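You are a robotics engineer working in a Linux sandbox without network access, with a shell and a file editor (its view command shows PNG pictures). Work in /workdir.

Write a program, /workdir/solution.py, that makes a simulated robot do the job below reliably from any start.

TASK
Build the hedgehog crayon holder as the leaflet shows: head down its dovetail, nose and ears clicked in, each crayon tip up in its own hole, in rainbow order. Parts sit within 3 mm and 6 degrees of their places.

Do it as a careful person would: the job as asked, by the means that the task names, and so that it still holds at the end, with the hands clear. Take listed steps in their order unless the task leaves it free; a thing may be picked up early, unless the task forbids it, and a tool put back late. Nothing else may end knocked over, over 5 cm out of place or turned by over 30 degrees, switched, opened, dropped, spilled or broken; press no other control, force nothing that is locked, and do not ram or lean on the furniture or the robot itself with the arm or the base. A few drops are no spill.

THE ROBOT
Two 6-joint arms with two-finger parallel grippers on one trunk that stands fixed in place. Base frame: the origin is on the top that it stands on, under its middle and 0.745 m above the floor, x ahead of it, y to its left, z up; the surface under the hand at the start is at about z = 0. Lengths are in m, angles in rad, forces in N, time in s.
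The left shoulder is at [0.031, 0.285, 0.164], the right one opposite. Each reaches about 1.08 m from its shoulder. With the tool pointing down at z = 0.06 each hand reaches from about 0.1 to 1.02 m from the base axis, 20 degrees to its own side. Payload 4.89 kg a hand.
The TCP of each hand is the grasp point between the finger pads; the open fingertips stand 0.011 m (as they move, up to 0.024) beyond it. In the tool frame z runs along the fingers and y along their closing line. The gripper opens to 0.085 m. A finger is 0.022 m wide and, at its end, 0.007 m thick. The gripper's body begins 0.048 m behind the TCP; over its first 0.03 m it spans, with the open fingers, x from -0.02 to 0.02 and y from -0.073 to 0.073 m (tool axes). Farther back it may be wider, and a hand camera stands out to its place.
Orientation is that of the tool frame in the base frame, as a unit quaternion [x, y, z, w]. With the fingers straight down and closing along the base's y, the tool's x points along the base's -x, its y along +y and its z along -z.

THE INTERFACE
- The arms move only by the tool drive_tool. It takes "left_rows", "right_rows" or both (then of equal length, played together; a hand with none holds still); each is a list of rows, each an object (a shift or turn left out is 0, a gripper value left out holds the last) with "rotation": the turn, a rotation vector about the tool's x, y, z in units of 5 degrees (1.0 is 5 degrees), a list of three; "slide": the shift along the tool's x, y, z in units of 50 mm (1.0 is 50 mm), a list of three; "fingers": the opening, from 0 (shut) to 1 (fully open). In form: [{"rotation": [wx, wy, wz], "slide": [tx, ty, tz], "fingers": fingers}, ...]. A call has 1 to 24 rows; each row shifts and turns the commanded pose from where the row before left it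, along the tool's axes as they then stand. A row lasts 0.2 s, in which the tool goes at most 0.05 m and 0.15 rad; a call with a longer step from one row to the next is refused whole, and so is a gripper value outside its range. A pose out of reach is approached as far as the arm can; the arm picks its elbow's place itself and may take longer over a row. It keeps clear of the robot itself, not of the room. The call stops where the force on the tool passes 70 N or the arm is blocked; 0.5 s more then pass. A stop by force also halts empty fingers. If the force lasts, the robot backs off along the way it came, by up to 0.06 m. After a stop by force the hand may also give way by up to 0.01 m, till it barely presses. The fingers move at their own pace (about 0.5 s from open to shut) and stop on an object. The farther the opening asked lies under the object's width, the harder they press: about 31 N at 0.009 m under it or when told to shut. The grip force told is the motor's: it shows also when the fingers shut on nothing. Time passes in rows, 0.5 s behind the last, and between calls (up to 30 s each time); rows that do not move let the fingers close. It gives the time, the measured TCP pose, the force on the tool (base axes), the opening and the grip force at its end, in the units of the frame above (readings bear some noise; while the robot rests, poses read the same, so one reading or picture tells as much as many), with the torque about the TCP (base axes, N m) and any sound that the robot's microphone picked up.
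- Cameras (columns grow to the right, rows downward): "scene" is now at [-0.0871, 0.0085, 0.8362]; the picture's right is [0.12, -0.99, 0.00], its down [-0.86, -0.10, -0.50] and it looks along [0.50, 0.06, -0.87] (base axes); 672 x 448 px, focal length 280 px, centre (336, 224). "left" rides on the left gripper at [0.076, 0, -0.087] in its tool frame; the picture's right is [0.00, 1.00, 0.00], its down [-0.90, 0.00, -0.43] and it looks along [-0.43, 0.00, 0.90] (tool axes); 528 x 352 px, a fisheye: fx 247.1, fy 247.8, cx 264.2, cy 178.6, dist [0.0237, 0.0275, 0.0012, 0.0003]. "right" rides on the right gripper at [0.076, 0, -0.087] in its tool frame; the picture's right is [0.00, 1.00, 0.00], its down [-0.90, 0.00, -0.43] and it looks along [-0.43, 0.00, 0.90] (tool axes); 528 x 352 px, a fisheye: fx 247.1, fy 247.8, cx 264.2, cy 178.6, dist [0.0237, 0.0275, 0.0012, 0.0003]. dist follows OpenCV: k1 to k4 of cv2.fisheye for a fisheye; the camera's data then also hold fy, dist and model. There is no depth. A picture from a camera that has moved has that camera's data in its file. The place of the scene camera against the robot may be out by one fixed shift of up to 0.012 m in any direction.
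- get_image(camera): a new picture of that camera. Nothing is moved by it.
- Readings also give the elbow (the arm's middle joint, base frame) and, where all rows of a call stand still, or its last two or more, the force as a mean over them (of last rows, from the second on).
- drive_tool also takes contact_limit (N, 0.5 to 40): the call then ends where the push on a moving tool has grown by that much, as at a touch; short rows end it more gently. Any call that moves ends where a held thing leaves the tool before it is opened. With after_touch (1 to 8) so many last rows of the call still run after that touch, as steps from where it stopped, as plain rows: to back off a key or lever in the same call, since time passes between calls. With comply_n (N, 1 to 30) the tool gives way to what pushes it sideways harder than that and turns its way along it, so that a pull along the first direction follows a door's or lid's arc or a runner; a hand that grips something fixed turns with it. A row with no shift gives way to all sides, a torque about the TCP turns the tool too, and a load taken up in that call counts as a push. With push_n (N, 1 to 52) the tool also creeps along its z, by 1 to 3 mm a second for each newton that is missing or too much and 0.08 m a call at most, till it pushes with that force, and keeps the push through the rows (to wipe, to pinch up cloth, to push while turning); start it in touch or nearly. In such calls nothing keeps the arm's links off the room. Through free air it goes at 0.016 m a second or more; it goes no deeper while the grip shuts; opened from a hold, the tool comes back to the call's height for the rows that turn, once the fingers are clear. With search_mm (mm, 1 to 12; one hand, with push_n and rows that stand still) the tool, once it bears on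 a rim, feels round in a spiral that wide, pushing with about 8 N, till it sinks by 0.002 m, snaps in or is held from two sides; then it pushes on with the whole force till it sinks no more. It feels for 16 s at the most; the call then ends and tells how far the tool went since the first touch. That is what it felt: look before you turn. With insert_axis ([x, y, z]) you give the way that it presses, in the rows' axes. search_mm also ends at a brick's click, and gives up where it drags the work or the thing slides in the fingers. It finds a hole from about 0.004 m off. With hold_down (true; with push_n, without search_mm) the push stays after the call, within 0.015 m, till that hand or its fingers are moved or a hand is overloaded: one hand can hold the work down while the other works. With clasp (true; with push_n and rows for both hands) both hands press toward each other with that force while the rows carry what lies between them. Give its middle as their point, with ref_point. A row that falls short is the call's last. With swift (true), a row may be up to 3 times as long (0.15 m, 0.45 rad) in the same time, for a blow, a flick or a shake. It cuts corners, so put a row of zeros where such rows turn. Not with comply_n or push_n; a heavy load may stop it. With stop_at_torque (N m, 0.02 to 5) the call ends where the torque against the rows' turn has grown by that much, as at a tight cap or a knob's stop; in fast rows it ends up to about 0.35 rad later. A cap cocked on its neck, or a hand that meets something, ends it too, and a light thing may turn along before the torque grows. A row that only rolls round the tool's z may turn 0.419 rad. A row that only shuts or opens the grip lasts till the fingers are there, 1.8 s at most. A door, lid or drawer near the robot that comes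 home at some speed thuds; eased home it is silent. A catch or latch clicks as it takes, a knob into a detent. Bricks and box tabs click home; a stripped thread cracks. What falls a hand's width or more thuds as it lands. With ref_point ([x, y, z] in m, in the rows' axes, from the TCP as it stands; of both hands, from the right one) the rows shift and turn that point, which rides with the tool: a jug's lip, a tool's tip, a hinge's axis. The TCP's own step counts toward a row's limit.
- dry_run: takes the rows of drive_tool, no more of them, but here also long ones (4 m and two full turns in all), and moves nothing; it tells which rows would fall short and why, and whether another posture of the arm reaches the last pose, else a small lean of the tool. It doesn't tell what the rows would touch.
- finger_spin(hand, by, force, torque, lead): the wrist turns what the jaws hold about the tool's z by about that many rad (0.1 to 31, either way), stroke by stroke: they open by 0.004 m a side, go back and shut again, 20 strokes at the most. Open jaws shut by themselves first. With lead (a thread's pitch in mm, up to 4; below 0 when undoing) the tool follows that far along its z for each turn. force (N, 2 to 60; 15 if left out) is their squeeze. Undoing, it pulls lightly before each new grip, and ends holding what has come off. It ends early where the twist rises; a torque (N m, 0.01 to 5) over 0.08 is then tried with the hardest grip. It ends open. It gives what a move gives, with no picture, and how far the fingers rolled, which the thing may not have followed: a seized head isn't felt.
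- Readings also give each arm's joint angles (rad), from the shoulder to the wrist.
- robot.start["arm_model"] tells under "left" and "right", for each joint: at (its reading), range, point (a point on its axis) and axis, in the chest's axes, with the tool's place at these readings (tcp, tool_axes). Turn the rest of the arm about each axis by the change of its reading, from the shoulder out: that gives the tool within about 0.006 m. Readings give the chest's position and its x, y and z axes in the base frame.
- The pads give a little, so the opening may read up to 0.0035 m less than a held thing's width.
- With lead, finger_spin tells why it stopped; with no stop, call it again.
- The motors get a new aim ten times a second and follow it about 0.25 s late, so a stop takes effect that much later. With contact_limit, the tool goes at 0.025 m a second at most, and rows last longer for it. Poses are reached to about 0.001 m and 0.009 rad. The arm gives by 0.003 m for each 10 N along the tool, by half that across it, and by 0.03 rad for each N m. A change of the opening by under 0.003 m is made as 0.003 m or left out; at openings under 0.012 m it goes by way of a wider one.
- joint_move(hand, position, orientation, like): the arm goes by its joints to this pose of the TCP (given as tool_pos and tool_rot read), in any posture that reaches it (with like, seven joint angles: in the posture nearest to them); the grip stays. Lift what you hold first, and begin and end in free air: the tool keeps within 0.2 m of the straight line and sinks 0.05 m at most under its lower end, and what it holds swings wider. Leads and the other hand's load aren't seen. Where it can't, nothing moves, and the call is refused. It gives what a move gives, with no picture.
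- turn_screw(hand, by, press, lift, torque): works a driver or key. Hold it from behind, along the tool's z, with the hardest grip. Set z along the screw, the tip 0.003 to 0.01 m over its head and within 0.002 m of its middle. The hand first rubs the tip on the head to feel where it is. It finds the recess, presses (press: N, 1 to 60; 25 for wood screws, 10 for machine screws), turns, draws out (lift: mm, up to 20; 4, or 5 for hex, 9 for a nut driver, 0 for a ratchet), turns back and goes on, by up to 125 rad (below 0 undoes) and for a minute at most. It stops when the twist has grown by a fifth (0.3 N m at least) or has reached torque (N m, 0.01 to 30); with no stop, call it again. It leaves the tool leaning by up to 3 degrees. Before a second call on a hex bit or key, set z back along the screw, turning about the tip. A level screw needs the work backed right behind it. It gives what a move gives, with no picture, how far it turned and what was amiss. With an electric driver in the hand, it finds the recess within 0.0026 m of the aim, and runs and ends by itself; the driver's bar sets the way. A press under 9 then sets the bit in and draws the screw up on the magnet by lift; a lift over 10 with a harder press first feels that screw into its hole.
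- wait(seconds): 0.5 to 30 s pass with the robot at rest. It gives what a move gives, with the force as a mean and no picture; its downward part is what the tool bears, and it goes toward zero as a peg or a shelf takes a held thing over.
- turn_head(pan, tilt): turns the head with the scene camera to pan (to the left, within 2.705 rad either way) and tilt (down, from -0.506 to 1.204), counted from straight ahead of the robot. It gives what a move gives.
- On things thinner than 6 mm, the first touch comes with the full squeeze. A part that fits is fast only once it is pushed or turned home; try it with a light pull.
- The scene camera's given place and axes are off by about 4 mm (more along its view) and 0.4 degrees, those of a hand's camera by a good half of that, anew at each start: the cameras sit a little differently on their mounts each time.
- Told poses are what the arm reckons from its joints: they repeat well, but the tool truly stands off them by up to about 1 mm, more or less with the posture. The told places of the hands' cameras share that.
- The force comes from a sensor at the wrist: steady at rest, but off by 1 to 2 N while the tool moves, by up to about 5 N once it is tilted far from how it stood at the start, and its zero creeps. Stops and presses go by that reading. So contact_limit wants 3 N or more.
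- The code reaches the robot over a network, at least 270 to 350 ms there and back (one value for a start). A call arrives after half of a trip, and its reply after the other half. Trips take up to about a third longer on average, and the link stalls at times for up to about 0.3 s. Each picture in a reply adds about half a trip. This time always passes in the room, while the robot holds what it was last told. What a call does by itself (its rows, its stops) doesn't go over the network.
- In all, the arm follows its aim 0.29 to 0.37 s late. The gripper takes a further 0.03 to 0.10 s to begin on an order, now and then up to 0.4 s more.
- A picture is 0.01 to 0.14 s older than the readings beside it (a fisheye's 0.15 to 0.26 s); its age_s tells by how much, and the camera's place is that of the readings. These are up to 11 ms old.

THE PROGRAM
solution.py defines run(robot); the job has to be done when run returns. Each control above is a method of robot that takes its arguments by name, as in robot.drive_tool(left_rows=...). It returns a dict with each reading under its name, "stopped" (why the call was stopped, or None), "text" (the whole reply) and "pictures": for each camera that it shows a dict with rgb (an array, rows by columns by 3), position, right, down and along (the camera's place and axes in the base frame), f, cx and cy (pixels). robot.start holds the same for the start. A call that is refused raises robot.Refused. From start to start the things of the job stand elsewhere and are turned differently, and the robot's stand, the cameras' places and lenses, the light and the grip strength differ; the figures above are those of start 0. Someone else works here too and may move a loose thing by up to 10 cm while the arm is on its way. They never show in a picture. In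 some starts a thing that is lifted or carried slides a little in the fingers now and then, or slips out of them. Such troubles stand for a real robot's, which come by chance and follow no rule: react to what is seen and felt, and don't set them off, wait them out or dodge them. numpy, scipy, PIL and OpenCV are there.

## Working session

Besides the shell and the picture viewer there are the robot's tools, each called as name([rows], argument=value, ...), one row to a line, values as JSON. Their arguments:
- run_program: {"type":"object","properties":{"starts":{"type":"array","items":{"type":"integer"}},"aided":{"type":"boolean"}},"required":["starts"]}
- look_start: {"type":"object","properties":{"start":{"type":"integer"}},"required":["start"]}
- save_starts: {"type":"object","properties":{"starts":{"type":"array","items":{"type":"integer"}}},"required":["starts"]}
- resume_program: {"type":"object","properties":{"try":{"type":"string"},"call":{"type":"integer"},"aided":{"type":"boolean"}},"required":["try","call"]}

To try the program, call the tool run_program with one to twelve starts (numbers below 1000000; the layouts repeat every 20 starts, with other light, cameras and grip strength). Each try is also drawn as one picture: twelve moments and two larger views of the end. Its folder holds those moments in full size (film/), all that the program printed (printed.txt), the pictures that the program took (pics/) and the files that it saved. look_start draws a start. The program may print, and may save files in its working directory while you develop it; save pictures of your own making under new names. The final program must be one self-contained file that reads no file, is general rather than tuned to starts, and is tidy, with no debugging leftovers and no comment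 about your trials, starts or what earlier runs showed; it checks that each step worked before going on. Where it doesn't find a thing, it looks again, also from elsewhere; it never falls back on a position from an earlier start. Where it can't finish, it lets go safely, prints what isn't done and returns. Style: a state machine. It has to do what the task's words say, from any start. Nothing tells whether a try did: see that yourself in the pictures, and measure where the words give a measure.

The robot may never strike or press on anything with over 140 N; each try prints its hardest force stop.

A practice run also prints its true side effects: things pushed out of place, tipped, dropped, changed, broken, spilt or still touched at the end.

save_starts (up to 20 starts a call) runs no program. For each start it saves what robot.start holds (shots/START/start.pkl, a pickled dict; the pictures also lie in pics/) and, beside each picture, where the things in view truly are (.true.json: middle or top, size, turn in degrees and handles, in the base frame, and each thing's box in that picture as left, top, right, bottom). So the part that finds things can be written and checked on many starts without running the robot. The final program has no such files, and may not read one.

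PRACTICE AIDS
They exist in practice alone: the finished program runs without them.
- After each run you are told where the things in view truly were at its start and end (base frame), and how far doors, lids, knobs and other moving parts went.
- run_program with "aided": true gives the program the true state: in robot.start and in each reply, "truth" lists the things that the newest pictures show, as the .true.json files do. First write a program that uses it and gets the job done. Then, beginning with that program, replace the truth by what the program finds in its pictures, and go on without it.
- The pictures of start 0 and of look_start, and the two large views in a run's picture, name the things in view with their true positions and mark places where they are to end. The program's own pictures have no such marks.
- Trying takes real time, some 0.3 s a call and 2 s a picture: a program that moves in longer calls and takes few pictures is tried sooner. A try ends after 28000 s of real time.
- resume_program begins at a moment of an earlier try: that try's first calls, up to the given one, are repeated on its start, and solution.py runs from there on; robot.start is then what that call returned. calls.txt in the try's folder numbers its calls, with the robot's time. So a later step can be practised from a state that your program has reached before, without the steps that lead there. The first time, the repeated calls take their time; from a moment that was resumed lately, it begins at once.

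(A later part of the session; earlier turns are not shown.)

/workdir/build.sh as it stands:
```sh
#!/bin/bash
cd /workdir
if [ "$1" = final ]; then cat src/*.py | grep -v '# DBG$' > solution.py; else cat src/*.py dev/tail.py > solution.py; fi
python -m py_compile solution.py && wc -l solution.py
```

```bash
cd /workdir; cat src/45_parts.py; sed -n 1,250p src/50_job.py
```

```text
# ---------------------------------------------------------------- the parts

BOTTOM, BACK, FLANK = (0, 0, -1), (-1, 0, 0), (1, 0, 0)


class Hold:
    """A way to hold a part: the tool's pose in its frame, and the widths open and shut.

    It is given by the tool's attitude and the place of the fingertips' edge, in millimetres.
    """

    def __init__(self, attitude, edge, opening, width=14):
        self.opening, self.width = opening * MM, width * MM
        self.pose = shift(*np.multiply(edge, MM)) @ attitude @ shift(z=-fingertip(self.width))


def leaning(lean, flip=0):
    """The attitude of a hand that leans from a part's z and closes along its y."""
    return hand(0, -lean * DEG) @ turn(z=flip * DEG)


def all_round(closing, point, depth, opening, width):
    """Holds across two parallel faces of the head from all sides, the fingertips `depth` beyond the point."""
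    attitudes = [closing @ leaning(lean, flip) for lean in range(0, 360, 15) for flip in (0, 180)]
    holds = [Hold(attitude, point + depth * attitude[:3, 2], opening, width) for attitude in attitudes]
    head = Room([Thing("head", HEAD, np.eye(4))], None)
    return [hold for hold in holds if head.around_hand(hold.pose, hold.opening)[0] > 1 * MM]


def pinches(points, opening, leans=(90, 70, 110, 50, 130), depths=(5.5,), rolls=(0,), bearings=(0,), sides=(0,)):
    """Holds from above at these points along a round part that lies on its flank.

    The fingertips reach `depths` under its axis, and close at `bearings` from straight across.
    """
    holds = []
    for point, lean, depth, roll, bearing, side in itertools.product(points, leans, depths, rolls, bearings, sides):
        about, slant = turn(z=roll * DEG) @ turn(x=bearing * DEG), math.cos(lean * DEG)
        edge = carry(about, (depth - 11 * abs(slant), 0, side - 10 * slant)) + (0, 0, point)
        holds += [Hold(about @ leaning(lean, flip), edge, opening) for flip in (0, 180)]
    return holds


def cramped_pinches(points):
    return pinches(points, 20, (90, 75, 105, 60, 120, 45, 135), (5.5, 3), (0, 10, -10))


# Shut fingers behind a thing that is to be pushed along x.
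NUDGES = [Hold(attitude, carry(attitude, (11 * bool(pitch), 0, 0)) + (-14, 0, height), 0, 0)
          for height, pitch, yaw in itertools.product((3, 6, 10), (0, 25, 45), range(0, 360, 90))
          for attitude in [hand(yaw * DEG, pitch * DEG)]]


def around(step, stretch, count):
    """Offsets from an expected place, the nearest first; errors along x are `stretch` times as likely."""
    grid = itertools.product(range(-4, 5), repeat=2)
    return step * MM * np.array(sorted(grid, key=lambda p: math.hypot(p[0], stretch * p[1]))[:count])


class Part(Thing):
    """A loose piece and where it belongs: at `seat` in its host, which it leaves along the seat's z."""

    fitting_holds = ()    # holds from which it can be put into its seat
    moving_holds = ()     # holds that only serve to lay it down elsewhere
    last_resorts = []     # further sets of those, each less sure than the one before
    rests = [FLANK]       # the sides that it can lie on, the handiest first
    lays = [(FLANK, FLANK)]    # ways to lay it down: the side that is put down, and the one it comes to lie on
    spins = np.array([0, 1, -1, 2, -2, 3, -3, 4, -4, 5, -5, 6]) * 30 * DEG    # turns that change nothing
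    entry = 0.0           # the height above the seat at which it meets its host
    caught = 0.0          # the height under which it stays in when it is let go
    standoff = 0.0        # how far above the entry it is lined up
    lead_in = (0, 0)      # the offset at which it comes down to the entry
    offsets = ()          # the offsets at which it is then tried
    wriggle = 0.0         # the radius on which it is rubbed round where it sticks at the entry
    way_out = 0.0         # how far the opened hand backs off
    seated_to = -1.0      # its z under which it is hidden once it is seated
    top = None            # where to press it
    slack = None          # its leeway in the fingers
    play = None           # its leeway in the seat
    clicks = False
    bearing = 17.5 * DEG  # how far off the fingers' line the camera sees well while it is held

    def __init__(self, name, shape, host, seat, spot=None):
        super().__init__(name, shape)
        self.host, self.seat, self.spot = host, seat, spot
        self.leeway = None
        self.placed = self.pressed = self.home = self.reviewed = False
        self.tries = 0

    @property
    def goal(self):
        return self.host.pose @ self.seat

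    def resting(self, place, attitude, side):
        """The pose nearest to this attitude in which it lies at this place with this side down."""
        attitude = frame(attitude[:3, :3])
        pose = turn(*-swing(-carry(attitude, unit(side)))) @ attitude @ shift(*-self.shape.middle)
        return shift(*place) @ shift(z=-carry(pose, np.concatenate(self.shape.lumps))[:, 2].min()) @ pose

    def side_down(self):
        return min(self.rests, key=lambda side: self.pose[2, :3] @ unit(side))

    def may_be_fitted(self):
        """Only from lying flat on its handiest side is its place in the fingers known well enough."""
        return self.pose[2, :3] @ self.rests[0] < -0.9999

    def can_lay(self, side, grasp, opening):
        """Whether a hand with this grasp can put that side down on the board."""
        tool = self.resting(BOARD_TOP * UP, np.eye(4), side) @ inverse(grasp)
        return tool[2, 2] < -0.55 and BARE_BOARD.around_hand(tool, opening)[1] > -1 * MM

    def turning_holds(self, side):
        """For each way to lay it down that is a step on from lying on this side, the holds that allow it."""
        handier = self.rests[:min(self.rests.index(side), 2)]
        return [[hold for hold in self.moving_holds if self.can_lay(first, inverse(hold.pose), hold.opening)]
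                for first, last in self.lays if last in handier]


class Head(Part):
    """Its back is laid against the body before it goes down, as the dovetail is widest there."""

    fitting_holds = [Hold(leaning(0, 180), (14, 0, z), opening, 54) for z in (8.5, 13.5, 17.5) for opening in (72, 64)]
    moving_holds = sum((all_round(*faces) for faces in (
        (turn(), (12, 0, 20), 10, 68, 54), (turn(), (12, 0, 20), 2, 62, 54), (turn(), (5, 0, 20), 6, 62, 54),
        (turn(), (21, 0, 20), 6, 62, 54), (turn(), (56, 0, 9), 5, 33, 23),
        (turn(z=90 * DEG), (28, 0, 12), 7, 85, 76),
        (turn(x=90 * DEG), (10, 0, 20), 10, 54, 40), (turn(x=90 * DEG), (10, 0, 20), 0, 48, 40))), [])
    rests = [BOTTOM, BACK, (0.51, 0, 0.86), (0.02, 0, 1), *mirrored([(0.38, 0.93, 0), (0, 1, 0), (-0.85, 0.53, 0)])]
    propped = [(-0.87, 0, -0.5), (-0.5, 0, -0.87), (-0.7, 0, 0.7), *mirrored([(0, 0.7, -0.7), (0, 0.7, 0.7)])]
    lays = ([((math.tan(tilt * DEG), 0, -1), BOTTOM) for tilt in (0, 15, -15, 30, -30, 42, 54)]
            + [((-1, y, 0), BACK) for y in (0, 0.2, -0.2)] + [(side, side) for side in rests[2:]])
    spins = [0.0]
    entry, caught, standoff, way_out = 41.5 * MM, 24 * MM, 18 * MM, 45 * MM
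    lead_in = (3 * MM, 0)
    offsets = [(-1.4 * MM, y * MM) for y in (0, 1, -1, 2, -2)]
    top = (10 * MM, 0, 40 * MM)
    slack, play = (2, 0.5, 2, 0, 2, 0.5), (2, 2, 0, 0, 0, 2)
    bearing = 0.0


class Peg(Part):
    fitting_holds = [Hold(leaning(35), (-3.3, 0, 1.7), opening) for opening in (28, 22)]
    moving_holds = pinches((6, 11, 1), 28) + pinches((6, 11, 1), 20)
    last_resorts = [cramped_pinches((6, 11, 1, 14, -2)),
                    pinches([2.5], 33, [90], (5.5, 3), (0, 10, -10), (90, 75, -75), (0, 6, -6)),
                    pinches([3], 26, bearings=(30, -30, 15, -15), depths=(5.5, 3), sides=(0, 6, -6))]
    entry, caught, standoff, way_out = STEM_LENGTH, 9 * MM, 20 * MM, 25 * MM
    offsets, wriggle = around(1.6, 1.6, 11), 1 * MM
    seated_to, top = -1.5 * MM, (0, 0, KNOB_LENGTH)
    slack, play = (0, 0.3, 2, 0, 0, 0), (0.3, 0.3, 0.1, 0, 0, 0)
    clicks = True

    def is_seen(self, score, sights):
        return score > 0.5

    def may_look(self, redness):
        """The nose is black and the ears are brown; from afar, the wood nearby blurs into both."""
        return redness < 0.31 if self.name == "nose" else redness > 0.22


class Crayon(Part):
    fitting_holds = [Hold(leaning(0), (0, 0, 46), 32), Hold(leaning(0), (0, 0, 52), 24)] + [
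        Hold(leaning(lean), (5.5 - 11 * math.cos(lean * DEG), 0, 52), opening)
        for lean in (45, 55) for opening in (30, 22)]
    moving_holds = pinches((42, 55, 28, 68, 14), 30) + pinches((42, 55, 28, 68, 14, 4), 20)
    last_resorts = [cramped_pinches((42, 51, 33, 60, 24, 69, 15, 77, 6, -3))]
    rests = [FLANK, BOTTOM]
    entry, caught, standoff, way_out = HOLE_DEPTH, 10 * MM, 50 * MM, 55 * MM
    offsets, wriggle = around(1.8, 1.3, 11), 1.2 * MM
    seated_to, top = HOLE_DEPTH, (0, 0, CRAYON_LENGTH)
    slack, play = (0.7, 0.3, 1.5, 0.2, 0.5, 0), (1, 1, 1, 2, 2, 0)

    def colour_error(self, sights):
        return colour_error(colour_at(carry(self.pose, np.outer(np.linspace(0.03, 0.08, 12), UP)), sights), self.name)

    def is_seen(self, score, sights):
        return score > 0.25 and self.colour_error(sights) < 0.33

    def may_be_fitted(self):
        return True


def kit(body):
    """The parts in the leaflet's order."""
    head = Head("head", HEAD, body, shift(-0.5 * MM))
    parts = [head] + [Peg(name, PEG, head, shift(*spot[0]) @ turn(z=math.pi), spot)
                      for name, spot in zip(PEG_HOLES, head.spots)]
    for (colour, side, hole), spot in zip(CRAYON_PLAN, body.spots):
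        axis = unit([-math.tan(CRAYON_HOLES[hole][3] * DEG), side * math.tan(HOLE_SPLAY), 1])
        seat = shift(*spot[0]) @ turn(*swing(axis)) @ turn(z=math.pi) @ shift(z=-HOLE_DEPTH)
        parts.append(Crayon(colour, CRAYON, body, seat, spot))
    return parts


# ---------------------------------------------------------------- the job

class Job:
    """The state machine. Each state is a method that returns the next one."""

    TRIES = 12
    HOVER = 0.055
    NEIGHBOURHOOD = 0.09
    AREA = ((0.30, 0.0), np.array([0.40, 0.60]))
    # Rounds of points on the table that each hand looks down on, y towards its own side.
    ROUNDS = [[(0.45, 0.33), (0.45, 0.11), (0.28, 0.11), (0.28, 0.33)],
              [(0.30, 0.50), (0.50, 0.46), (0.50, 0.22), (0.37, 0.22), (0.37, 0.0), (0.22, 0.05), (0.12, 0.2)]]

    def __init__(self, robot):
        self.robot = robot
        self.arms = [Arm(robot, "left"), Arm(robot, "right")]
        self.stand = Thing("stand", STAND, np.eye(4))
        self.racks = Thing("board", RACKS)
        self.leaflet = Thing("leaflet", LEAFLET)
        self.body = Thing("body", BODY)
        self.parts = kit(self.body)
        self.head, self.pegs, self.crayons = self.parts[0], self.parts[1:4], self.parts[4:]
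        self.overview = []
        self.blanks = []
        self.due = self.part = self.head
        self.hold = self.spin = self.seat_spin = self.origin = None
        self.fitting = False
        self.misses = 0

    def run(self):
        state = self.begin
        state = RESUME(self) or state  # DBG
        while state and self.due.tries < self.TRIES:
            DBG('--', state.__name__, self.part.name, self.arm.name, round(self.arm.reply['time']))  # DBG
            SNAP(self, state)  # DBG
            try:
                state = state()
            except (Trouble, self.robot.Refused) as trouble:
                print(f"{self.part.name}: {trouble}")
                self.due.tries += 1
                state = self.recover
        try:
            self.withdraw()
        except (Trouble, self.robot.Refused) as trouble:
            print(trouble)
        undone = [part.name for part in self.parts if not part.home]
        print("Not done: " + ", ".join(undone) if undone else "The hedgehog is built.")

    # -- the surroundings

    def things(self, *without):
        return [thing for thing in (self.stand, self.racks, self.leaflet, self.body, *self.parts)
                if thing.pose is not None and thing not in without]

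    def room(self, *without):
        return Room(self.things(self.arm.load, *without), self.racks.pose)

    def sights(self, views, point, *without):
        """The views, each with the mask of where nothing known stands in front of this point."""
        return [(view, view.mask(self.things(*without), np.linalg.norm(point - view.eye))) for view in views]

    def match(self, thing, views, leeway, **options):
        """Fits a thing to the views and tells whether it is there; what is built onto it goes along."""
        before, sights = thing.pose, self.sights(views, thing.middle, thing)
        score = fit(thing, sights, leeway, **options)
        DBG('  match', thing.name, '%.2f' % score, 'col %.2f' % thing.colour_error(sights) if thing in self.crayons else '', thing=thing, views=views)  # DBG
        if not thing.is_seen(score, sights):
            thing.pose = before
            return False
        for part in self.parts:
            if part.home and thing in (part.host, self.body):
                part.pose = part.goal
        return True

    def confirm(self, thing, views, leeway, **options):
        if not self.match(thing, views, leeway, **options):
            raise Trouble(f"the {thing.name} is not seen where it was expected")

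    # -- moving and looking

    def go(self, goal, opening=None):
        if not self.arm.travel(goal, self.room(), opening):
            raise Trouble(f"the {self.arm.name} hand finds no free way")

    def park(self):
        self.go(self.arm.rest, FULL_OPENING)

    def use(self, arm):
        if arm is not self.arm:
            self.park()
            self.arm = arm

    def look(self, point, distance, things=(), yaw=None, pitch=15, apart=()):
        """A picture of the point from about this attitude, well apart from these views, or the next best."""
        arm, room, screens = self.arm, self.room(), self.room(*things)
        yaw = arm.yaw if yaw is None else yaw
        bearing = (arm.load or Part).bearing
        opening = None if arm.load else FULL_OPENING
        options = []
        for swerve, lean, farther in itertools.product(range(-180, 180, 30), {pitch, -15, 0, 15, 30, 45}, (0, 20, 45, 80)):
            attitude = hand(yaw + swerve * DEG, lean * DEG)
            ray = carry(attitude, (-math.sin(bearing), 0, math.cos(bearing)))
            eye = point - (distance + farther * MM) * ray
            likeness = sum(max(30 - angle(ray, point - view.eye) / DEG, 0) for view in apart)
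            options.append((abs(swerve) / 2 + abs(lean - pitch) + farther + 30 * likeness,
                            shift(*(eye - carry(attitude, CAMERA))) @ attitude, point - 0.02 * ray, eye))
        for _, tool, *line_of_sight in sorted(options, key=lambda option: option[0]):
            if (screens.distance(np.linspace(*line_of_sight, 30)) > 5 * MM and arm.fits(tool, room)
                    and arm.spare(tool, room, opening or arm.width) > arm.MARGIN and arm.travel(tool, room, opening)):
                return arm.picture()
        raise Trouble("there is no free place to look from")

    # -- finding things

    def read_overview(self):
        """Finds everything that is not yet built in from the pictures of the whole table."""
        loose = [part for part in self.parts if not part.home]
        for part in loose:
            part.pose, part.leeway, part.sunk = None, None, -1.0
        chart = Chart([(view, view.free) for view in self.overview], *self.AREA)
        self.racks.pose = search_board(chart)
        if self.racks.pose is None:
            return
        self.leaflet.pose = search_leaflet(chart, self.racks.pose)
        self.find_racked([part for part in self.crayons if part in loose and part.tries % 2 == 0])
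        body, head = self.body, self.head
        if body.pose is None or not self.match(body, self.nearest(body.middle, self.overview), LEVEL):
            self.find_by_spots(body, chart, body.spots + (head.spots if head.home else []))
        if not head.home:
            self.find_by_spots(head, chart, head.spots)
        self.match(self.racks, self.overview, (3, 3, 0, 0, 0, 0.5))
        for crayon in self.crayons:
            if crayon.pose is None:
                self.find_crayon(crayon, self.overview, *self.AREA)
        if head.pose is None and body.pose is not None:
            self.find_toppled_head(self.overview, *self.AREA)
        self.find_pegs([part for part in self.pegs if part in loose], self.overview, *self.AREA)

    def nearest(self, point, views):
        """The views that show this point best."""
        views = [view for view in views if inside(view.free, view.project(point))]
        return sorted(views, key=lambda view: np.linalg.norm(point - view.eye))[:3]

    def find_racked(self, crayons):
        poses = [self.racks.pose @ shift(*hole) @ turn(z=-math.pi / 2) for hole in RACK_HOLES]
        shafts = [carry(pose, np.outer(np.linspace(0.035, 0.07, 8), UP)) for pose in poses]
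        colours = [colour_at(shaft, [(view, view.free) for view in self.nearest(shaft[4], self.overview)])
                   for shaft in shafts]
        errors = np.reshape([colour_error(colours, crayon.name) for crayon in crayons], (-1, len(poses)))
        for row, column in zip(*linear_sum_assignment(errors.clip(max=0.4))):
            if errors[row, column] < 0.3:
                crayon = crayons[row]
                crayon.pose, crayon.leeway, crayon.sunk = poses[column], (3, 3, 0, 0.1, 0.1, 0), RACK_DEPTH

    def find_by_spots(self, thing, chart, spots):
        thing.pose = search_spots(chart, spots)
        if thing.pose is not None and not self.match(thing, self.nearest(thing.middle, self.overview), LEVEL):
            thing.pose = None

    def find_toppled_head(self, views, middle, half):
        head = self.head
        place = search_wood(Chart([(view, view.mask(self.things(head))) for view in views], middle, half),
                            self.racks.pose)
        guesses = [head.resting(place, turn(z=yaw * DEG), side)
                   for side in head.rests + head.propped for yaw in range(0, 360, 20)]
        score, pose = best_fit(HEAD, guesses, self.sights(self.nearest(place, views), place, head), LEVEL, 8 * MM)
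        head.pose = pose if score > 0.4 else None
        DBG('  toppled', place.round(3), '%.2f' % score, pose[2, :3].round(2))  # DBG

    def find_pegs(self, pegs, views, middle, half):
        """Gives each of the pegs the likeliest knob of its colour within this area."""
        chart = Chart([(view, view.mask(self.things(*pegs))) for view in views], middle, half)
        for peg in pegs:
            peg.pose = None
        for knob in search_knobs(chart, self.room(), self.blanks)[:len(pegs) + 6]:
            if all(peg.pose is not None for peg in pegs):
                break
            sights = self.sights(self.nearest(knob, views), knob, *pegs)
            starts = [(knob, 0.8), (knob, 0)] + [(knob + 7 * MM * level(k * 60 * DEG), 0) for k in range(6)]
            guesses = [pointing(level(yaw * DEG) - slope * UP, start) @ shift(z=-KNOB_LENGTH / 2)
                       for start, slope in starts for yaw in range(0, 360, 30)]
            score, pose = best_fit(PEG, guesses, sights, (1.5, 3, 3, 15, 5, 0))
            red, green, _ = colour_at(carry(pose, lathe((5 * MM, 3 * MM), (10 * MM, 3 * MM))), sights)
            redness = (red - green) / (green + 15)
            DBG('  knob', knob.round(3), '%.2f red %.2f' % (score, (red - green) / (green + 15)))  # DBG
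            takers = [peg for peg in pegs if peg.pose is None and peg.may_look(redness)]
            if takers and score > 0.55 and all(np.linalg.norm(carry(pose, PEG.middle) - peg.middle) > 10 * MM
                                               for peg in self.pegs if peg.pose is not None):
                takers[0].pose = pose

    def find_crayon(self, crayon, views, middle, half):
        chart = Chart([(view, view.mask(self.things(crayon))) for view in views], middle, half)
        rods = search_colour(chart, crayon.name)
        crayon.pose = None
        if rods:
            centre = np.median([carry(rod, CRAYON.middle) for rod in rods], axis=0)
            guesses = [rod @ way @ shift(z=along * MM) for rod in rods
                       for way in (turn(), shift(z=CRAYON_LENGTH) @ HAND_DOWN) for along in (-6, 0, 6)]
            sights = self.sights(self.nearest(centre, views), centre)
            score, pose = best_fit(CRAYON, guesses, sights, (5, 5, 8, 10, 10, 0), 6 * MM)
            DBG('  rod', centre.round(3), pose[:3, 2].round(2), '%.2f' % score)  # DBG
            crayon.pose = pose if score > 0.5 else None

    # -- states: getting to know the scene

    def begin(self):
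        for self.arm in reversed(self.arms):
            self.park()
        return self.survey

    def survey(self):
        self.overview = []
        yaw = (0, 30, -30)[self.due.tries // 2 % 3] * DEG
        for points in self.ROUNDS:
            for arm in sorted(self.arms, key=lambda arm: arm is not self.arm):
                self.use(arm)
                self.overview += [self.look(np.array([x, arm.side * y, 0.0]), 0.33, yaw=yaw) for x, y in points]
            self.read_overview()
            if self.due.tries < 4 and all(thing.pose is not None for thing in (self.racks, self.body, self.due)):
                break
        if self.racks.pose is None or self.body.pose is None:
            raise Trouble("the board or the body is not found")
        return self.choose if all(arm.calibrated for arm in self.arms) else self.calibrate

    def calibrate(self):
        """Measures how each camera sits on its hand, by the body's holes seen from five sides."""
        for arm in sorted(self.arms, key=lambda arm: arm is not self.arm):
            self.use(arm)
            back = carry(self.body.pose, (-0.07, 0, 0.05))
            views = [self.look(back, 0.16, [self.body], arm.side * yaw * DEG, pitch)
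                     for yaw, pitch in ((90, 20), (40, 30), (0, -8), (-90, 20), (-150, 5))]
            mount = np.zeros(6)
            self.confirm(self.body, views, (10, 10, 0, 0, 0, 5), reach=8 * MM, mount=mount)
            DBG('  mount', (mount[:3] / MM).round(2), (mount[3:] / DEG).round(2))  # DBG
            arm.mount, arm.calibrated = mount, True
            for view in self.overview:
                if view.camera == arm.name:
                    view.remount(mount)
        self.read_overview()
        return self.choose

    # -- states: fetching a part

    def choose(self):
        todo = [part for part in self.parts if not part.home]
        if not todo:
            return self.review
```

```bash
cd /workdir; sed -n 250,700p src/50_job.py
```

```text
            return self.review
        self.due = self.part = todo[0]
        if self.due.placed and (self.due.pose is None or self.due.tries % 2):
            self.due.pose = self.due.goal
            return self.verify
        if self.due.pose is None:
            raise Trouble("it is not found")
        if self.due is self.head:
            self.part = next((peg for peg in self.pegs if self.in_the_heads_place(peg)), self.head)
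        return self.plan

    def in_the_heads_place(self, part):
        place = Room([Thing("place", HEAD, self.head.goal)], None)
        return (part is not self.head and not self.head.home and part.pose is not None
                and place.distance(carry(part.pose, part.shape.skin)) < 0.022)

    def plan(self):
        """Brings a hand over the part, to fit it or else to lay it down where it can be taken better."""
        part = self.part
        if part.leeway is None:
            return self.inspect
        ways = [(False, holds)
                for holds in (*part.turning_holds(part.side_down()), part.moving_holds, *part.last_resorts)]
        if part is self.due and part.may_be_fitted():
            ways.insert(len(ways) if part.tries % 4 == 3 else 0, (True, part.fitting_holds))
        for fitting, holds in ways:
            for arm, hold, spin in itertools.islice(self.choices(part, part.pose, holds, fitting), 6):
                self.use(arm)
                tool = part.pose @ turn(z=spin) @ hold.pose
                if arm.travel(shift(z=self.HOVER) @ tool, self.room(), hold.opening, then=[tool]):
                    self.fitting, self.hold, self.spin = fitting, hold, spin
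                    return self.approach
        return self.make_room

    def make_room(self):
        """Turns to the nearest loose part that is in the way, if there is one. Crayons may go in any order."""
        part = self.part
        loose = {other: np.linalg.norm(other.middle - part.middle) for other in self.things(part)
                 if other in self.parts and not other.home and (other.sunk < 0 or part in self.crayons)}
        if part is not self.due or min(loose.values(), default=np.inf) > self.NEIGHBOURHOOD - 0.01:
            return self.nudge
        self.part = min(loose, key=loose.get)
        if self.part.sunk > 0:
            self.due = self.part
            self.due.tries += 1
        return self.plan

    def strokes(self, part):
        """Each start and run of a push that would bring the part to where there is room to grasp it."""
        room, skin, axis = self.room(part), carry(part.pose, part.shape.skin), part.pose[:3, 2]
        least = min(room.distance(skin), 3 * MM) - 1.5 * MM
        points = [part.middle, skin[np.argmin(skin @ axis)], skin[np.argmax(skin @ axis)]]
        for length, yaw in itertools.product((0.025, 0.05, 0.1, 0.2), Part.spins + heading(axis)):
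            run = length * level(yaw)
            if (room.distance(np.linspace(skin, skin + run, round(length / 0.005))) > least
                    and any(self.choices(part, shift(*run) @ part.pose, part.moving_holds[::3], False))):
                for point in points:
                    track = shift(*point[:2], skin[:, 2].min()) @ turn(z=yaw)
                    local = carry(inverse(track), skin)
                    yield track @ shift(local[np.abs(local[:, 1]) < 7 * MM, 0].min()), run + 8 * MM * level(yaw)

    def nudge(self):
        """Pushes the part into the open with the shut fingers."""
        room, others = self.room(), self.room(self.part)
        for (behind, run), hold in ((stroke, hold) for stroke in self.strokes(self.part) for hold in NUDGES):
            start = behind @ hold.pose
            end = shift(*run) @ start
            if self.room_to_take(start, hold, room) < 2 * MM:
                continue
            for arm in self.by_nearness(self.part.middle):
                if all(arm.fits(tool, room) and self.room_to_take(tool, hold, others) > 2 * MM
                       for tool in arm.line(start, end)):
                    self.use(arm)
                    if arm.travel(shift(z=self.HOVER) @ start, room, 0, then=[start, end]):
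                        DBG('  nudge', behind[:3, 3].round(3), run.round(3), start[:3, 2].round(2))  # DBG
                        if not arm.feel(arm.aim, start, 3 * MM, 6):
                            arm.feel(start, end, 4 * MM, 8)
                        arm.move(shift(z=self.HOVER) @ arm.aim)
                        self.due.tries += 1
                        return self.survey
        raise Trouble("there is no room to take hold of it")

    def by_nearness(self, point):
        return sorted(self.arms, key=lambda arm: np.linalg.norm(point - arm.base) - 0.05 * (arm is self.arm))

    def choices(self, part, pose, holds, fitting):
        """Each arm, hold and spin that will do for the part in this pose, the roomy and upright ones first."""
        room, options = self.room(part), []
        for spin in part.spins:
            spun = pose @ turn(z=spin)
            for hold in holds:
                tool = spun @ hold.pose
                if tool[2, 2] < -0.48:
                    spare = self.room_to_take(tool, hold, room)
                    if spare > 0.3 * MM:
                        options.append((min(spare, 3 * MM) - tool[2, 2] * MM, hold, spin, tool))
        for _, hold, spin, tool in sorted(options, key=lambda option: -round(option[0], 6)):
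            for arm in self.by_nearness(pose[:3, 3]):
                if (arm.fits(tool, room) and arm.fits(shift(z=self.HOVER) @ tool, room)
                        and (not fitting or self.way_in(part, arm, inverse(hold.pose), hold.width, part.spins))):
                    yield arm, hold, spin

    def room_to_take(self, tool, hold, room):
        """The least room that the hand has as it comes down and shuts."""
        least = np.inf
        for rise, width in [(0, hold.width)] + [(z, hold.opening) for z in np.linspace(0, self.HOVER, 5)]:
            spare, height = room.around_hand(shift(z=rise) @ tool, width)
            least = min(least, spare)
            if least < 0 or height < 0.8 * MM:
                return 0.0
        return least

    def inspect(self):
        """Measures a part that was only seen from afar, from two sides or three."""
        part = self.part
        self.use(self.by_nearness(part.middle)[0])
        before, middle = part.pose, part.middle
        views = [self.look(middle, 0.15, [part], pitch=5)]
        if part is self.head and part.may_be_fitted() and self.match(part, views, LEVEL):
            part.leeway = LEVEL
            return self.choose
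        for _ in range(1 if part in self.pegs else 2):
            views.append(self.look(middle, 0.15, [part], pitch=35, apart=views))
        if part in self.pegs:
            self.find_pegs([part], views, middle, 0.02)
        elif part in self.crayons:
            self.find_crayon(part, views, middle, 0.06)
        else:
            self.find_toppled_head(views, middle, 0.06)
        if part.pose is None:
            self.blanks.append(middle)
            raise Trouble("it is not seen where it was expected")
        self.settle(part, [part.pose, before], views)
        return self.choose

    def settle(self, part, guesses, views):
        """Takes the part to lie flat, unless it leans on something and is seen to."""
        room, sights = self.room(part), self.sights(views, part.middle, part)
        score, part.pose = best_fit(part.shape, guesses, sights, LOOSE)
        if part is not self.head:
            part.pose = pointing(part.pose[:3, 2], part.pose[:3, 3])
        skin = carry(part.pose, part.shape.skin)
        propped = room.distance(skin) < 4 * MM
        floor = BOARD_TOP * (skin[:, 2].min() > BOARD_TOP / 2) if propped else room.floor(part.middle)
        flats = [part.resting(np.r_[part.middle[:2], floor], turn(z=yaw * DEG) @ part.pose, part.side_down())
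                 for yaw in range(0, 360, 30)]
        flat_score, flat = best_fit(part.shape, flats, sights, LEVEL)
        DBG('  settle %.2f %.2f' % (score, flat_score), propped, part.pose[2, :3].round(2), (part.middle / MM).round(1))  # DBG
        if propped and score > flat_score + 0.08:
            part.leeway = (1, 1, 1, 2, 2, 2)
        else:
            part.pose, part.leeway = flat, LEVEL
        DBG('  settled', part.name, thing=part, views=views)  # DBG

    def approach(self):
        """Looks again from just above the part, as it may have been moved."""
        part, before = self.part, self.part.pose
        self.confirm(part, [self.arm.picture()], part.leeway)
        if gap(before, part.pose) > 5 * MM:
            raise Trouble("it has been moved")
        return self.take

    def take(self):
        arm, part, hold = self.arm, self.part, self.hold
        self.origin, self.misses = part.pose @ turn(z=self.spin), 0
        tool = self.origin @ hold.pose
        if arm.feel(shift(z=self.HOVER) @ tool, shift(z=3 * MM) @ tool, 4 * MM, 6):
            raise Trouble("the fingers met something on the way down")
        arm.move(tool)
        arm.set_opening(0)
        DBG('  width %.1f' % (arm.width / MM), 'err', ((inverse(tool) @ arm.pose)[:3, 3] / MM).round(2))  # DBG
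        if not hold.width - 4 * MM < arm.width < (hold.width + 4 * MM if self.fitting else hold.opening - 2 * MM):
            raise Trouble("the fingers did not close on it as planned")
        error = inverse(arm.pose) @ tool
        arm.load, part.sunk, part.placed = part, -1.0, False
        arm.grasp = shift(error[0, 3], 0, error[2, 3]) @ turn(y=rotation_vector(error)[1]) @ inverse(hold.pose)
        if self.origin[2, 2] > 0.8:
            arm.move(shift(*0.03 * self.origin[:3, 2]) @ arm.aim)
        else:
            arm.lift(self.room())
        return self.line_up if self.fitting else self.set_aside

    def let_go(self, way_out):
        arm = self.arm
        arm.load = None
        arm.set_opening(arm.width + 7 * MM)
        arm.move(shift(*way_out) @ arm.aim)

    def set_down(self, tool):
        """Lowers the load until it touches, with the hand at about this pose, and lets go."""
        arm, near = self.arm, shift(z=5 * MM) @ tool
        if not arm.feel(frame(tool[:3, :3], np.r_[tool[:2, 3], arm.aim[2, 3]]), near, 2.5 * MM, 4):
            arm.feel(near, shift(z=-1 * MM) @ tool, 1 * MM, 4)
        self.let_go(UP * 0.045)

    def free_places(self, part):
        """Places on the board with room for the part, the roomy and near ones first."""
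        room = Room(self.things(part) + [Thing("place", HEAD, self.head.goal)], None)
        size = np.linalg.norm(part.shape.skin - part.shape.middle, axis=1).max()
        wanted = (part.middle + part.goal[:3, 3]) / 2 if part is self.due else part.middle
        costs = {}
        for x, y in itertools.product(np.linspace(-0.083, 0.11, 8), np.linspace(-0.32, 0.32, 23)):
            place = carry(self.racks.pose, (x, y, 0))
            spare = room.distance([place + 0.01 * UP]) - size
            if spare > 0.012 and (part is self.due or np.linalg.norm(place - self.due.middle) > self.NEIGHBOURHOOD):
                costs[tuple(place)] = np.linalg.norm(place - wanted) + 8 * max(0.045 - spare, 0)
        return sorted(costs, key=costs.get)

    def set_aside(self):
        """Lays the part down on a free spot from which it can be taken for fitting, or be turned further."""
        arm, part, room = self.arm, self.part, self.room()
        opening, places = arm.width + 7 * MM, self.free_places(part)
        attitudes = [self.body.pose @ turn(z=yaw) for yaw in Part.spins]
        for first, last in (lay for lay in part.lays if part.can_lay(lay[0], arm.grasp, opening)):
            handy = last == part.rests[0]
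            next_holds = part.fitting_holds if handy else list(dict.fromkeys(sum(part.turning_holds(last), [])))
            spots = ((part.resting(*spot, first) @ inverse(arm.grasp), part.resting(*spot, last))
                     for spot in itertools.product(places, attitudes))
            for tool, rest in itertools.islice((spot for spot in spots if arm.fits(spot[0], room)), 300):
                if (room.around_hand(tool, opening)[0] > 8 * MM
                        and any(self.choices(part, rest, next_holds, handy and part is self.due))
                        and arm.travel(shift(z=0.03) @ tool, room, then=[tool])):
                    DBG('  lay', np.round(first, 2), last, rest[:3, 3].round(3))  # DBG
                    self.set_down(tool)
                    part.pose, part.leeway = rest, None
                    self.due.tries += 1
                    return self.choose
        raise Trouble("there is no free spot to lay it down")

    # -- states: fitting a part

    def way_in(self, part, arm, grasp, width, spins):
        """A spin about the seat's axis that the hand has room for, and how far above the seat it must stop."""
        room = self.room(part)
        for stop, spin in itertools.product(np.arange(0, part.caught - 1.9 * MM, 1 * MM), spins):
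            tools = (part.goal @ turn(z=spin) @ shift(z=z) @ inverse(grasp)
                     for z in (stop, part.entry, part.entry + part.standoff))
            if all(min(room.around_hand(tool, width) + room.around_hand(tool, width + 7 * MM)) > 0.5 * MM
                   and arm.fits(tool, room) for tool in tools):
                return spin, stop
        return None

    def check_hold(self, view):
        """Measures where the part sits in the fingers by now."""
        arm, part = self.arm, self.part
        before = arm.grasp  # DBG
        if self.match(part, [view], part.slack):
            arm.grasp = inverse(view.tool) @ part.pose
        DBG('  in hand', ((inverse(before) @ arm.grasp)[:3, 3] / MM).round(2), (rotation_vector(inverse(before) @ arm.grasp) / DEG).round(1))  # DBG

    def holding_at(self, seat, offset, height):
        return seat @ shift(*offset, height) @ inverse(self.arm.grasp)

    def line_up(self):
        """Measures the host and the part in the hand afresh and brings the one over the other."""
        arm, part, host = self.arm, self.part, self.part.host
        way = self.way_in(part, arm, arm.grasp, self.hold.width, part.spins)
        if not way:
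            raise Trouble("the hand has no room at the part's place")
        self.seat_spin = way[0]

        def over_seat():
            return self.holding_at(part.goal @ turn(z=self.seat_spin), part.lead_in, part.entry + part.standoff)

        in_sight = part.spot and arm.grasp[2, 2] < -0.95
        if not in_sight:
            top = carry(host.pose, np.mean([spot[0] for spot in host.spots], axis=0))
            yaw = heading(over_seat()[:3, 1]) - math.pi / 2
            self.confirm(host, [self.look(top, 0.16, [host], yaw, round(part.bearing / DEG))], LEVEL)
        self.go(over_seat())
        view = arm.picture()
        self.check_hold(view)
        if in_sight:
            self.confirm(host, [view], LEVEL)
        return self.insert

    def height_over(self, seat):
        return (inverse(seat) @ self.part.pose)[2, 3]

    def wriggle(self, seat, offset):
        """Rubs the load round under a light push, so that a chamfer can draw it in; tells whether it sank."""
        arm, height, radius = self.arm, self.height_over(seat), self.part.wriggle
        circle = [self.holding_at(seat, offset + radius * level(share * 3 * math.pi)[:2],
                                  height - (1.2 + 1.3 * share) * MM) for share in np.linspace(0, 1, 13)]
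        arm.drive(arm.rows(circle + [self.holding_at(seat, offset, height - 2.8 * MM)]))
        DBG('  wriggle %.1f %.1f' % (height / MM, self.height_over(seat) / MM))  # DBG
        return self.height_over(seat) < height - 1.7 * MM

    def feel_in(self, seat, entry, stop=0.0):
        """Lowers the load into a seat, trying places round about while it lands on the rim.

        Returns the height at which it came to rest, or None if it is back above the rim.
        """
        arm, part, above, way_up = self.arm, self.part, entry + 3 * MM, []
        for offset in part.offsets:
            start, mouth, end = (self.holding_at(seat, offset, height)
                                 for height in (above, max(entry - 5 * MM, stop), stop or -7 * MM))
            arm.glide(arm.rows(way_up + [start], 3 * MM))
            touched = arm.feel(start, mouth, 0.8 * MM, 5.5)
            if not touched or part.wriggle and self.wriggle(seat, offset):
                touched = arm.feel(arm.aim, end, 1.4 * MM, 7)
            height = self.height_over(seat)
            DBG('  probe', (np.array(offset) / MM).round(1), touched, ((inverse(seat) @ part.pose)[:3, 3] / MM).round(2), 'stop', stop)  # DBG
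            if height < part.caught and (touched or stop):
                return height
            above = max(above, height + 3 * MM)
            way_up = [self.holding_at(seat, offset, above)]
            if not touched:
                break
        arm.glide(arm.rows(way_up, 3 * MM))
        return None

    def insert(self):
        arm, part = self.arm, self.part
        way = self.way_in(part, arm, arm.grasp, self.hold.width, [self.seat_spin])
        if not way:
            self.due.tries += 1
            return self.line_up
        seat, stop = part.goal @ turn(z=self.seat_spin), way[1]
        over, near = (self.holding_at(seat, part.lead_in, part.entry + z) for z in (part.standoff, 3 * MM))
        arm.snapped, part.placed, part.pressed = False, True, False
        height = None if arm.feel(over, near, 3 * MM, 4) else self.feel_in(seat, part.entry, stop)
        if height is None:
            arm.move(over)
            self.due.tries += 1
            self.misses += 1
            if self.misses % 2:
                return self.line_up
            raise Trouble("it does not go in")
        self.let_go(seat[:3, 2] * part.way_out)
        part.pose = part.goal
        return self.press if part.clicks or part is self.head and height > 2 * MM else self.verify

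    def press(self):
        """Pushes the part home with the shut fingertips."""
        arm, part, room = self.arm, self.part, self.room(self.part)
        part.pose = part.goal

        def fingers_at(height):
            return part.goal @ shift(*part.top) @ shift(z=height + fingertip(0)) @ turn(z=spin) @ HAND_DOWN

        for spin in Part.spins:
            if (min(room.around_hand(fingers_at(0), 0)) > 1 * MM and arm.fits(fingers_at(0), room)
                    and arm.travel(fingers_at(0.03), self.room(), 0)):
                break
        else:
            raise Trouble("the hand has no room to press it")
        if not arm.feel(fingers_at(0.03), fingers_at(part.caught + 2 * MM), 3 * MM, 5):
            arm.feel(arm.aim, fingers_at(-4 * MM), 1.5 * MM, 5)
        for force in (20, 40) if part.clicks else (12,):
            firm = arm.feel(arm.aim, fingers_at(-force * 0.5 * MM), force / 16 * MM, force)
            height = (inverse(arm.pose) @ fingers_at(0))[2, 3]
            DBG('  press', force, firm, arm.snapped, ((inverse(fingers_at(0)) @ arm.pose)[:3, 3] / MM).round(1), arm.read('ft_force'))  # DBG
            if arm.snapped:
                break
        arm.move(fingers_at(0.03))
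        part.pressed = arm.snapped or abs(height) < 2 * MM
        if not part.pressed:
            raise Trouble("it does not go home under a push")
        return self.verify

    def height_in_seat(self, part, views):
        """How far above its seat the part is seen, or None if it is not seen in its place."""
        part.pose, part.sunk = part.goal, part.seated_to
        seen = self.match(part, views, part.play)
        error = inverse(part.goal) @ part.pose
        DBG('  seat', (error[:3, 3] / MM).round(1), (rotation_vector(error) / DEG).round(1))  # DBG
        sideways = np.hypot(*carry(error, (0, 0, max(part.seated_to, 0)))[:2])
        if seen and sideways < 3 * MM and angle(error[:3, 2], UP) < 6 * DEG:
            return error[2, 3]
        part.pose = part.goal
        return None

    def verify(self):
        """Looks whether the part sits in its place, also from the sides if need be."""
        part, views = self.part, [self.arm.picture()]
        for _ in range(3):
            self.match(part.host, views[-2:], LEVEL)
            height = self.height_in_seat(part, views[-2:])
            if height is not None and (height < 2 * MM or part.pressed):
                return self.accept
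            if len(views) < 3:
                views.append(self.look(part.middle, 0.15, [part], pitch=-15, apart=views))
        if height is None:
            raise Trouble("it does not sit in its place")
        return self.press

    def accept(self):
        part = self.part
        part.home = True
        if part is not self.head:
            part.pose = part.goal
        part.host.spots = [spot for spot in part.host.spots if spot is not part.spot]
        return self.choose

    # -- states: trouble and the end

    def recover(self):
        arm = self.arm
        if arm.load:
            return self.put_back
        if arm.width < 0.06:
            self.let_go(UP * 0.03)
        return self.survey

    def put_back(self):
        """Returns the part to where it was taken from, so that it can be grasped anew."""
        arm, part, origin = self.arm, self.part, self.origin
        tool = origin @ inverse(arm.grasp)
        self.go(shift(z=0.03) @ tool)
        if part in self.crayons and origin[2, 2] > 0.99 and self.feel_in(origin, RACK_DEPTH) is not None:
            self.let_go(UP * self.HOVER)
        else:
            self.set_down(tool)
        part.pose, part.placed = origin, False
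        return self.survey

    def review(self):
        """Looks the finished hedgehog over from both sides."""
        self.use(self.by_nearness(self.body.middle)[0])
        middle, snout = carry(self.body.pose, (-0.04, 0, 0.06)), heading(self.body.pose[:3, 0])
        views = [self.look(middle, 0.22, self.parts + [self.body], snout + side * 100 * DEG, -15) for side in (1, -1)]
        self.match(self.body, views, LEVEL)
        for part in self.parts:
            height = self.height_in_seat(part, views)
            if not part.reviewed and (height is None or height > 2.5 * MM):
                part.home, part.reviewed = False, True
                self.due = self.part = part
                return self.verify
        return None

    def withdraw(self):
        """Puts down whatever is still held and takes the hand clear."""
        arm = self.arm
        if arm.load:
            self.set_down(shift(z=-carry(arm.load.pose, arm.load.shape.skin)[:, 2].min()) @ arm.aim)
        self.park()


def run(robot):
    Job(robot).run()
```

```bash
cd /workdir; cat /tmp/bash_jobs.1000/f47cbba9e13b/stdout | cut -c1-170 | head -90
```

```text
178
030_start60 nose 36 notseen truth-dist 0.783
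030_start60 nose 46 notseen truth-dist 0.785
030_start60 nose 56 notseen truth-dist 0.784
030_start60 nose 130 BAD err [ 0.  -0.1 -2.8] dtilt -25(115) ['0.77 0.71 True ['] 3s
030_start60 orange 354 notseen truth-dist 0.544
030_start60 orange 379 notseen truth-dist 0.543
030_start60 orange 390 notseen truth-dist 0.556
030_start60 orange 467 notseen truth-dist 1.096
030_start61 left ear 56 BAD err [-0.1 -1.4 -2.4] dtilt -43(90) ['0.85 0.59 True ['] 4s
030_start64 orange 300 notseen truth-dist 0.451
030_start65 head 18 notseen truth-dist 0.084
030_start66 head 29 notseen truth-dist 0.072
030_start67 right ear 82 notseen truth-dist 0.061
030_start69 right ear 160 BAD err [-0.3 -0.8 -3.8] dtilt -31(121) ['0.86 0.68 False '] 4s
030_start60 head 18 ok err [-1.4 -0.1  0. ] dtilt 0(0) ['0.80 0.78 False '] 27s
030_start61 head 39 ok err [-0.1 -0.3  0.2] dtilt 0(90) ['0.73 0.69 False '] 27s
030_start65 head 39 ok err [ 1.1 -0.1 -0.4] dtilt 0(142) ['0.77 0.35 True ['] 30s
030_start65 head 43 ok err [-0.  -0.3 -0.1] dtilt -1(151) ['0.78 0.69 False '] 30s
030_start65 head 47 ok err [-0.3  0.3  0. ] dtilt 0(0) ['0.71 0.70 False '] 32s
030_start69 head 28 ok err [-1.4  0.  -1.1] dtilt 0(58) ['0.77 0.37 True ['] 30s
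030_start69 head 39 ok err [-1.3  0.6  0.4] dtilt 0(58) ['0.80 0.30 True ['] 31s
030_start69 head 50 ok err [-1.6 -0.1 -0.6] dtilt 0(58) ['0.72 0.31 True ['] 30s
030_start69 head 76 ok err [-1.4 -0.  -1.2] dtilt 0(58) ['0.77 0.37 True ['] 31s
030_start69 head 102 ok err [-1.3 -0.9 -1.2] dtilt 0(57) ['0.70 0.36 True ['] 30s
030_start69 head 106 ok err [-0.7  1.   0. ] dtilt 0(0) ['0.69 0.69 False '] 37s
```

```bash
cd /workdir; ./build.sh; time python dev/sim.py "range(20)" | sed 's/piR puR blR teR grR yeR orR reR/C/; s/ASIDE:/a:/g' | cut -c1-200
```

```text
1840 solution.py
  0  568  12 heL noL a:leeaL leeaL a:rieaL rieaL C <OK>
  1  571  11 a:leeaL heL noL leeaL a:rieaL rieaL C <OK>
  2  600  12 a:rieaL heL a:noL noL a:leeaL leeaL rieaL C <OK>
  3  646  12 a:rieaR heR a:noL noL leeaL rieaL C <OK>
  4  583  12 a:leeaL heL noL leeaL a:rieaL rieaL C <OK>
  5  581  11 heL a:noL noL leeaL a:rieaL rieaL C <OK>
  6  603  14 a:rieaL heL a:noL noL a:leeaL leeaL rieaL C <OK>
  7  582  14 heL noL a:leeaL leeaL a:rieaL rieaL C <OK>
  8  594  14 heL noL a:leeaR leeaL rieaL C <OK>
  9  529  13 heL noL a:leeaL leeaL rieaL C <OK>
 10  533  12 heL noL a:leeaL leeaL rieaL C <OK>
 11  617  20 a:noL a:rieaL heL noL a:leeaL leeaL rieaL C <OK>
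 12  578  16 heL noL a:leeaL leeaL a:rieaL rieaL C <OK>
 13  605  12 heL a:noL noL a:leeaR leeaL rieaL C <OK>
 14  581  12 heR a:noL noL leeaL rieaL C <OK>
 15  571  13 a:rieaL heL noL a:leeaL leeaL rieaL C <OK>
 16  617  15 a:leeaL heL a:noL noL leeaL a:rieaL rieaL C <OK>
 17  558  11 heL noL a:leeaL leeaL rieaL C <OK>
 18  679  17 heL a:noL noL a:leeaR leeaL a:rieaR rieaL C <OK>
 19  568  22 heL a:noL noL leeaL a:rieaL rieaL C <OK>
real	2m29.207s
user	4m42.281s
sys	0m4.139s
```

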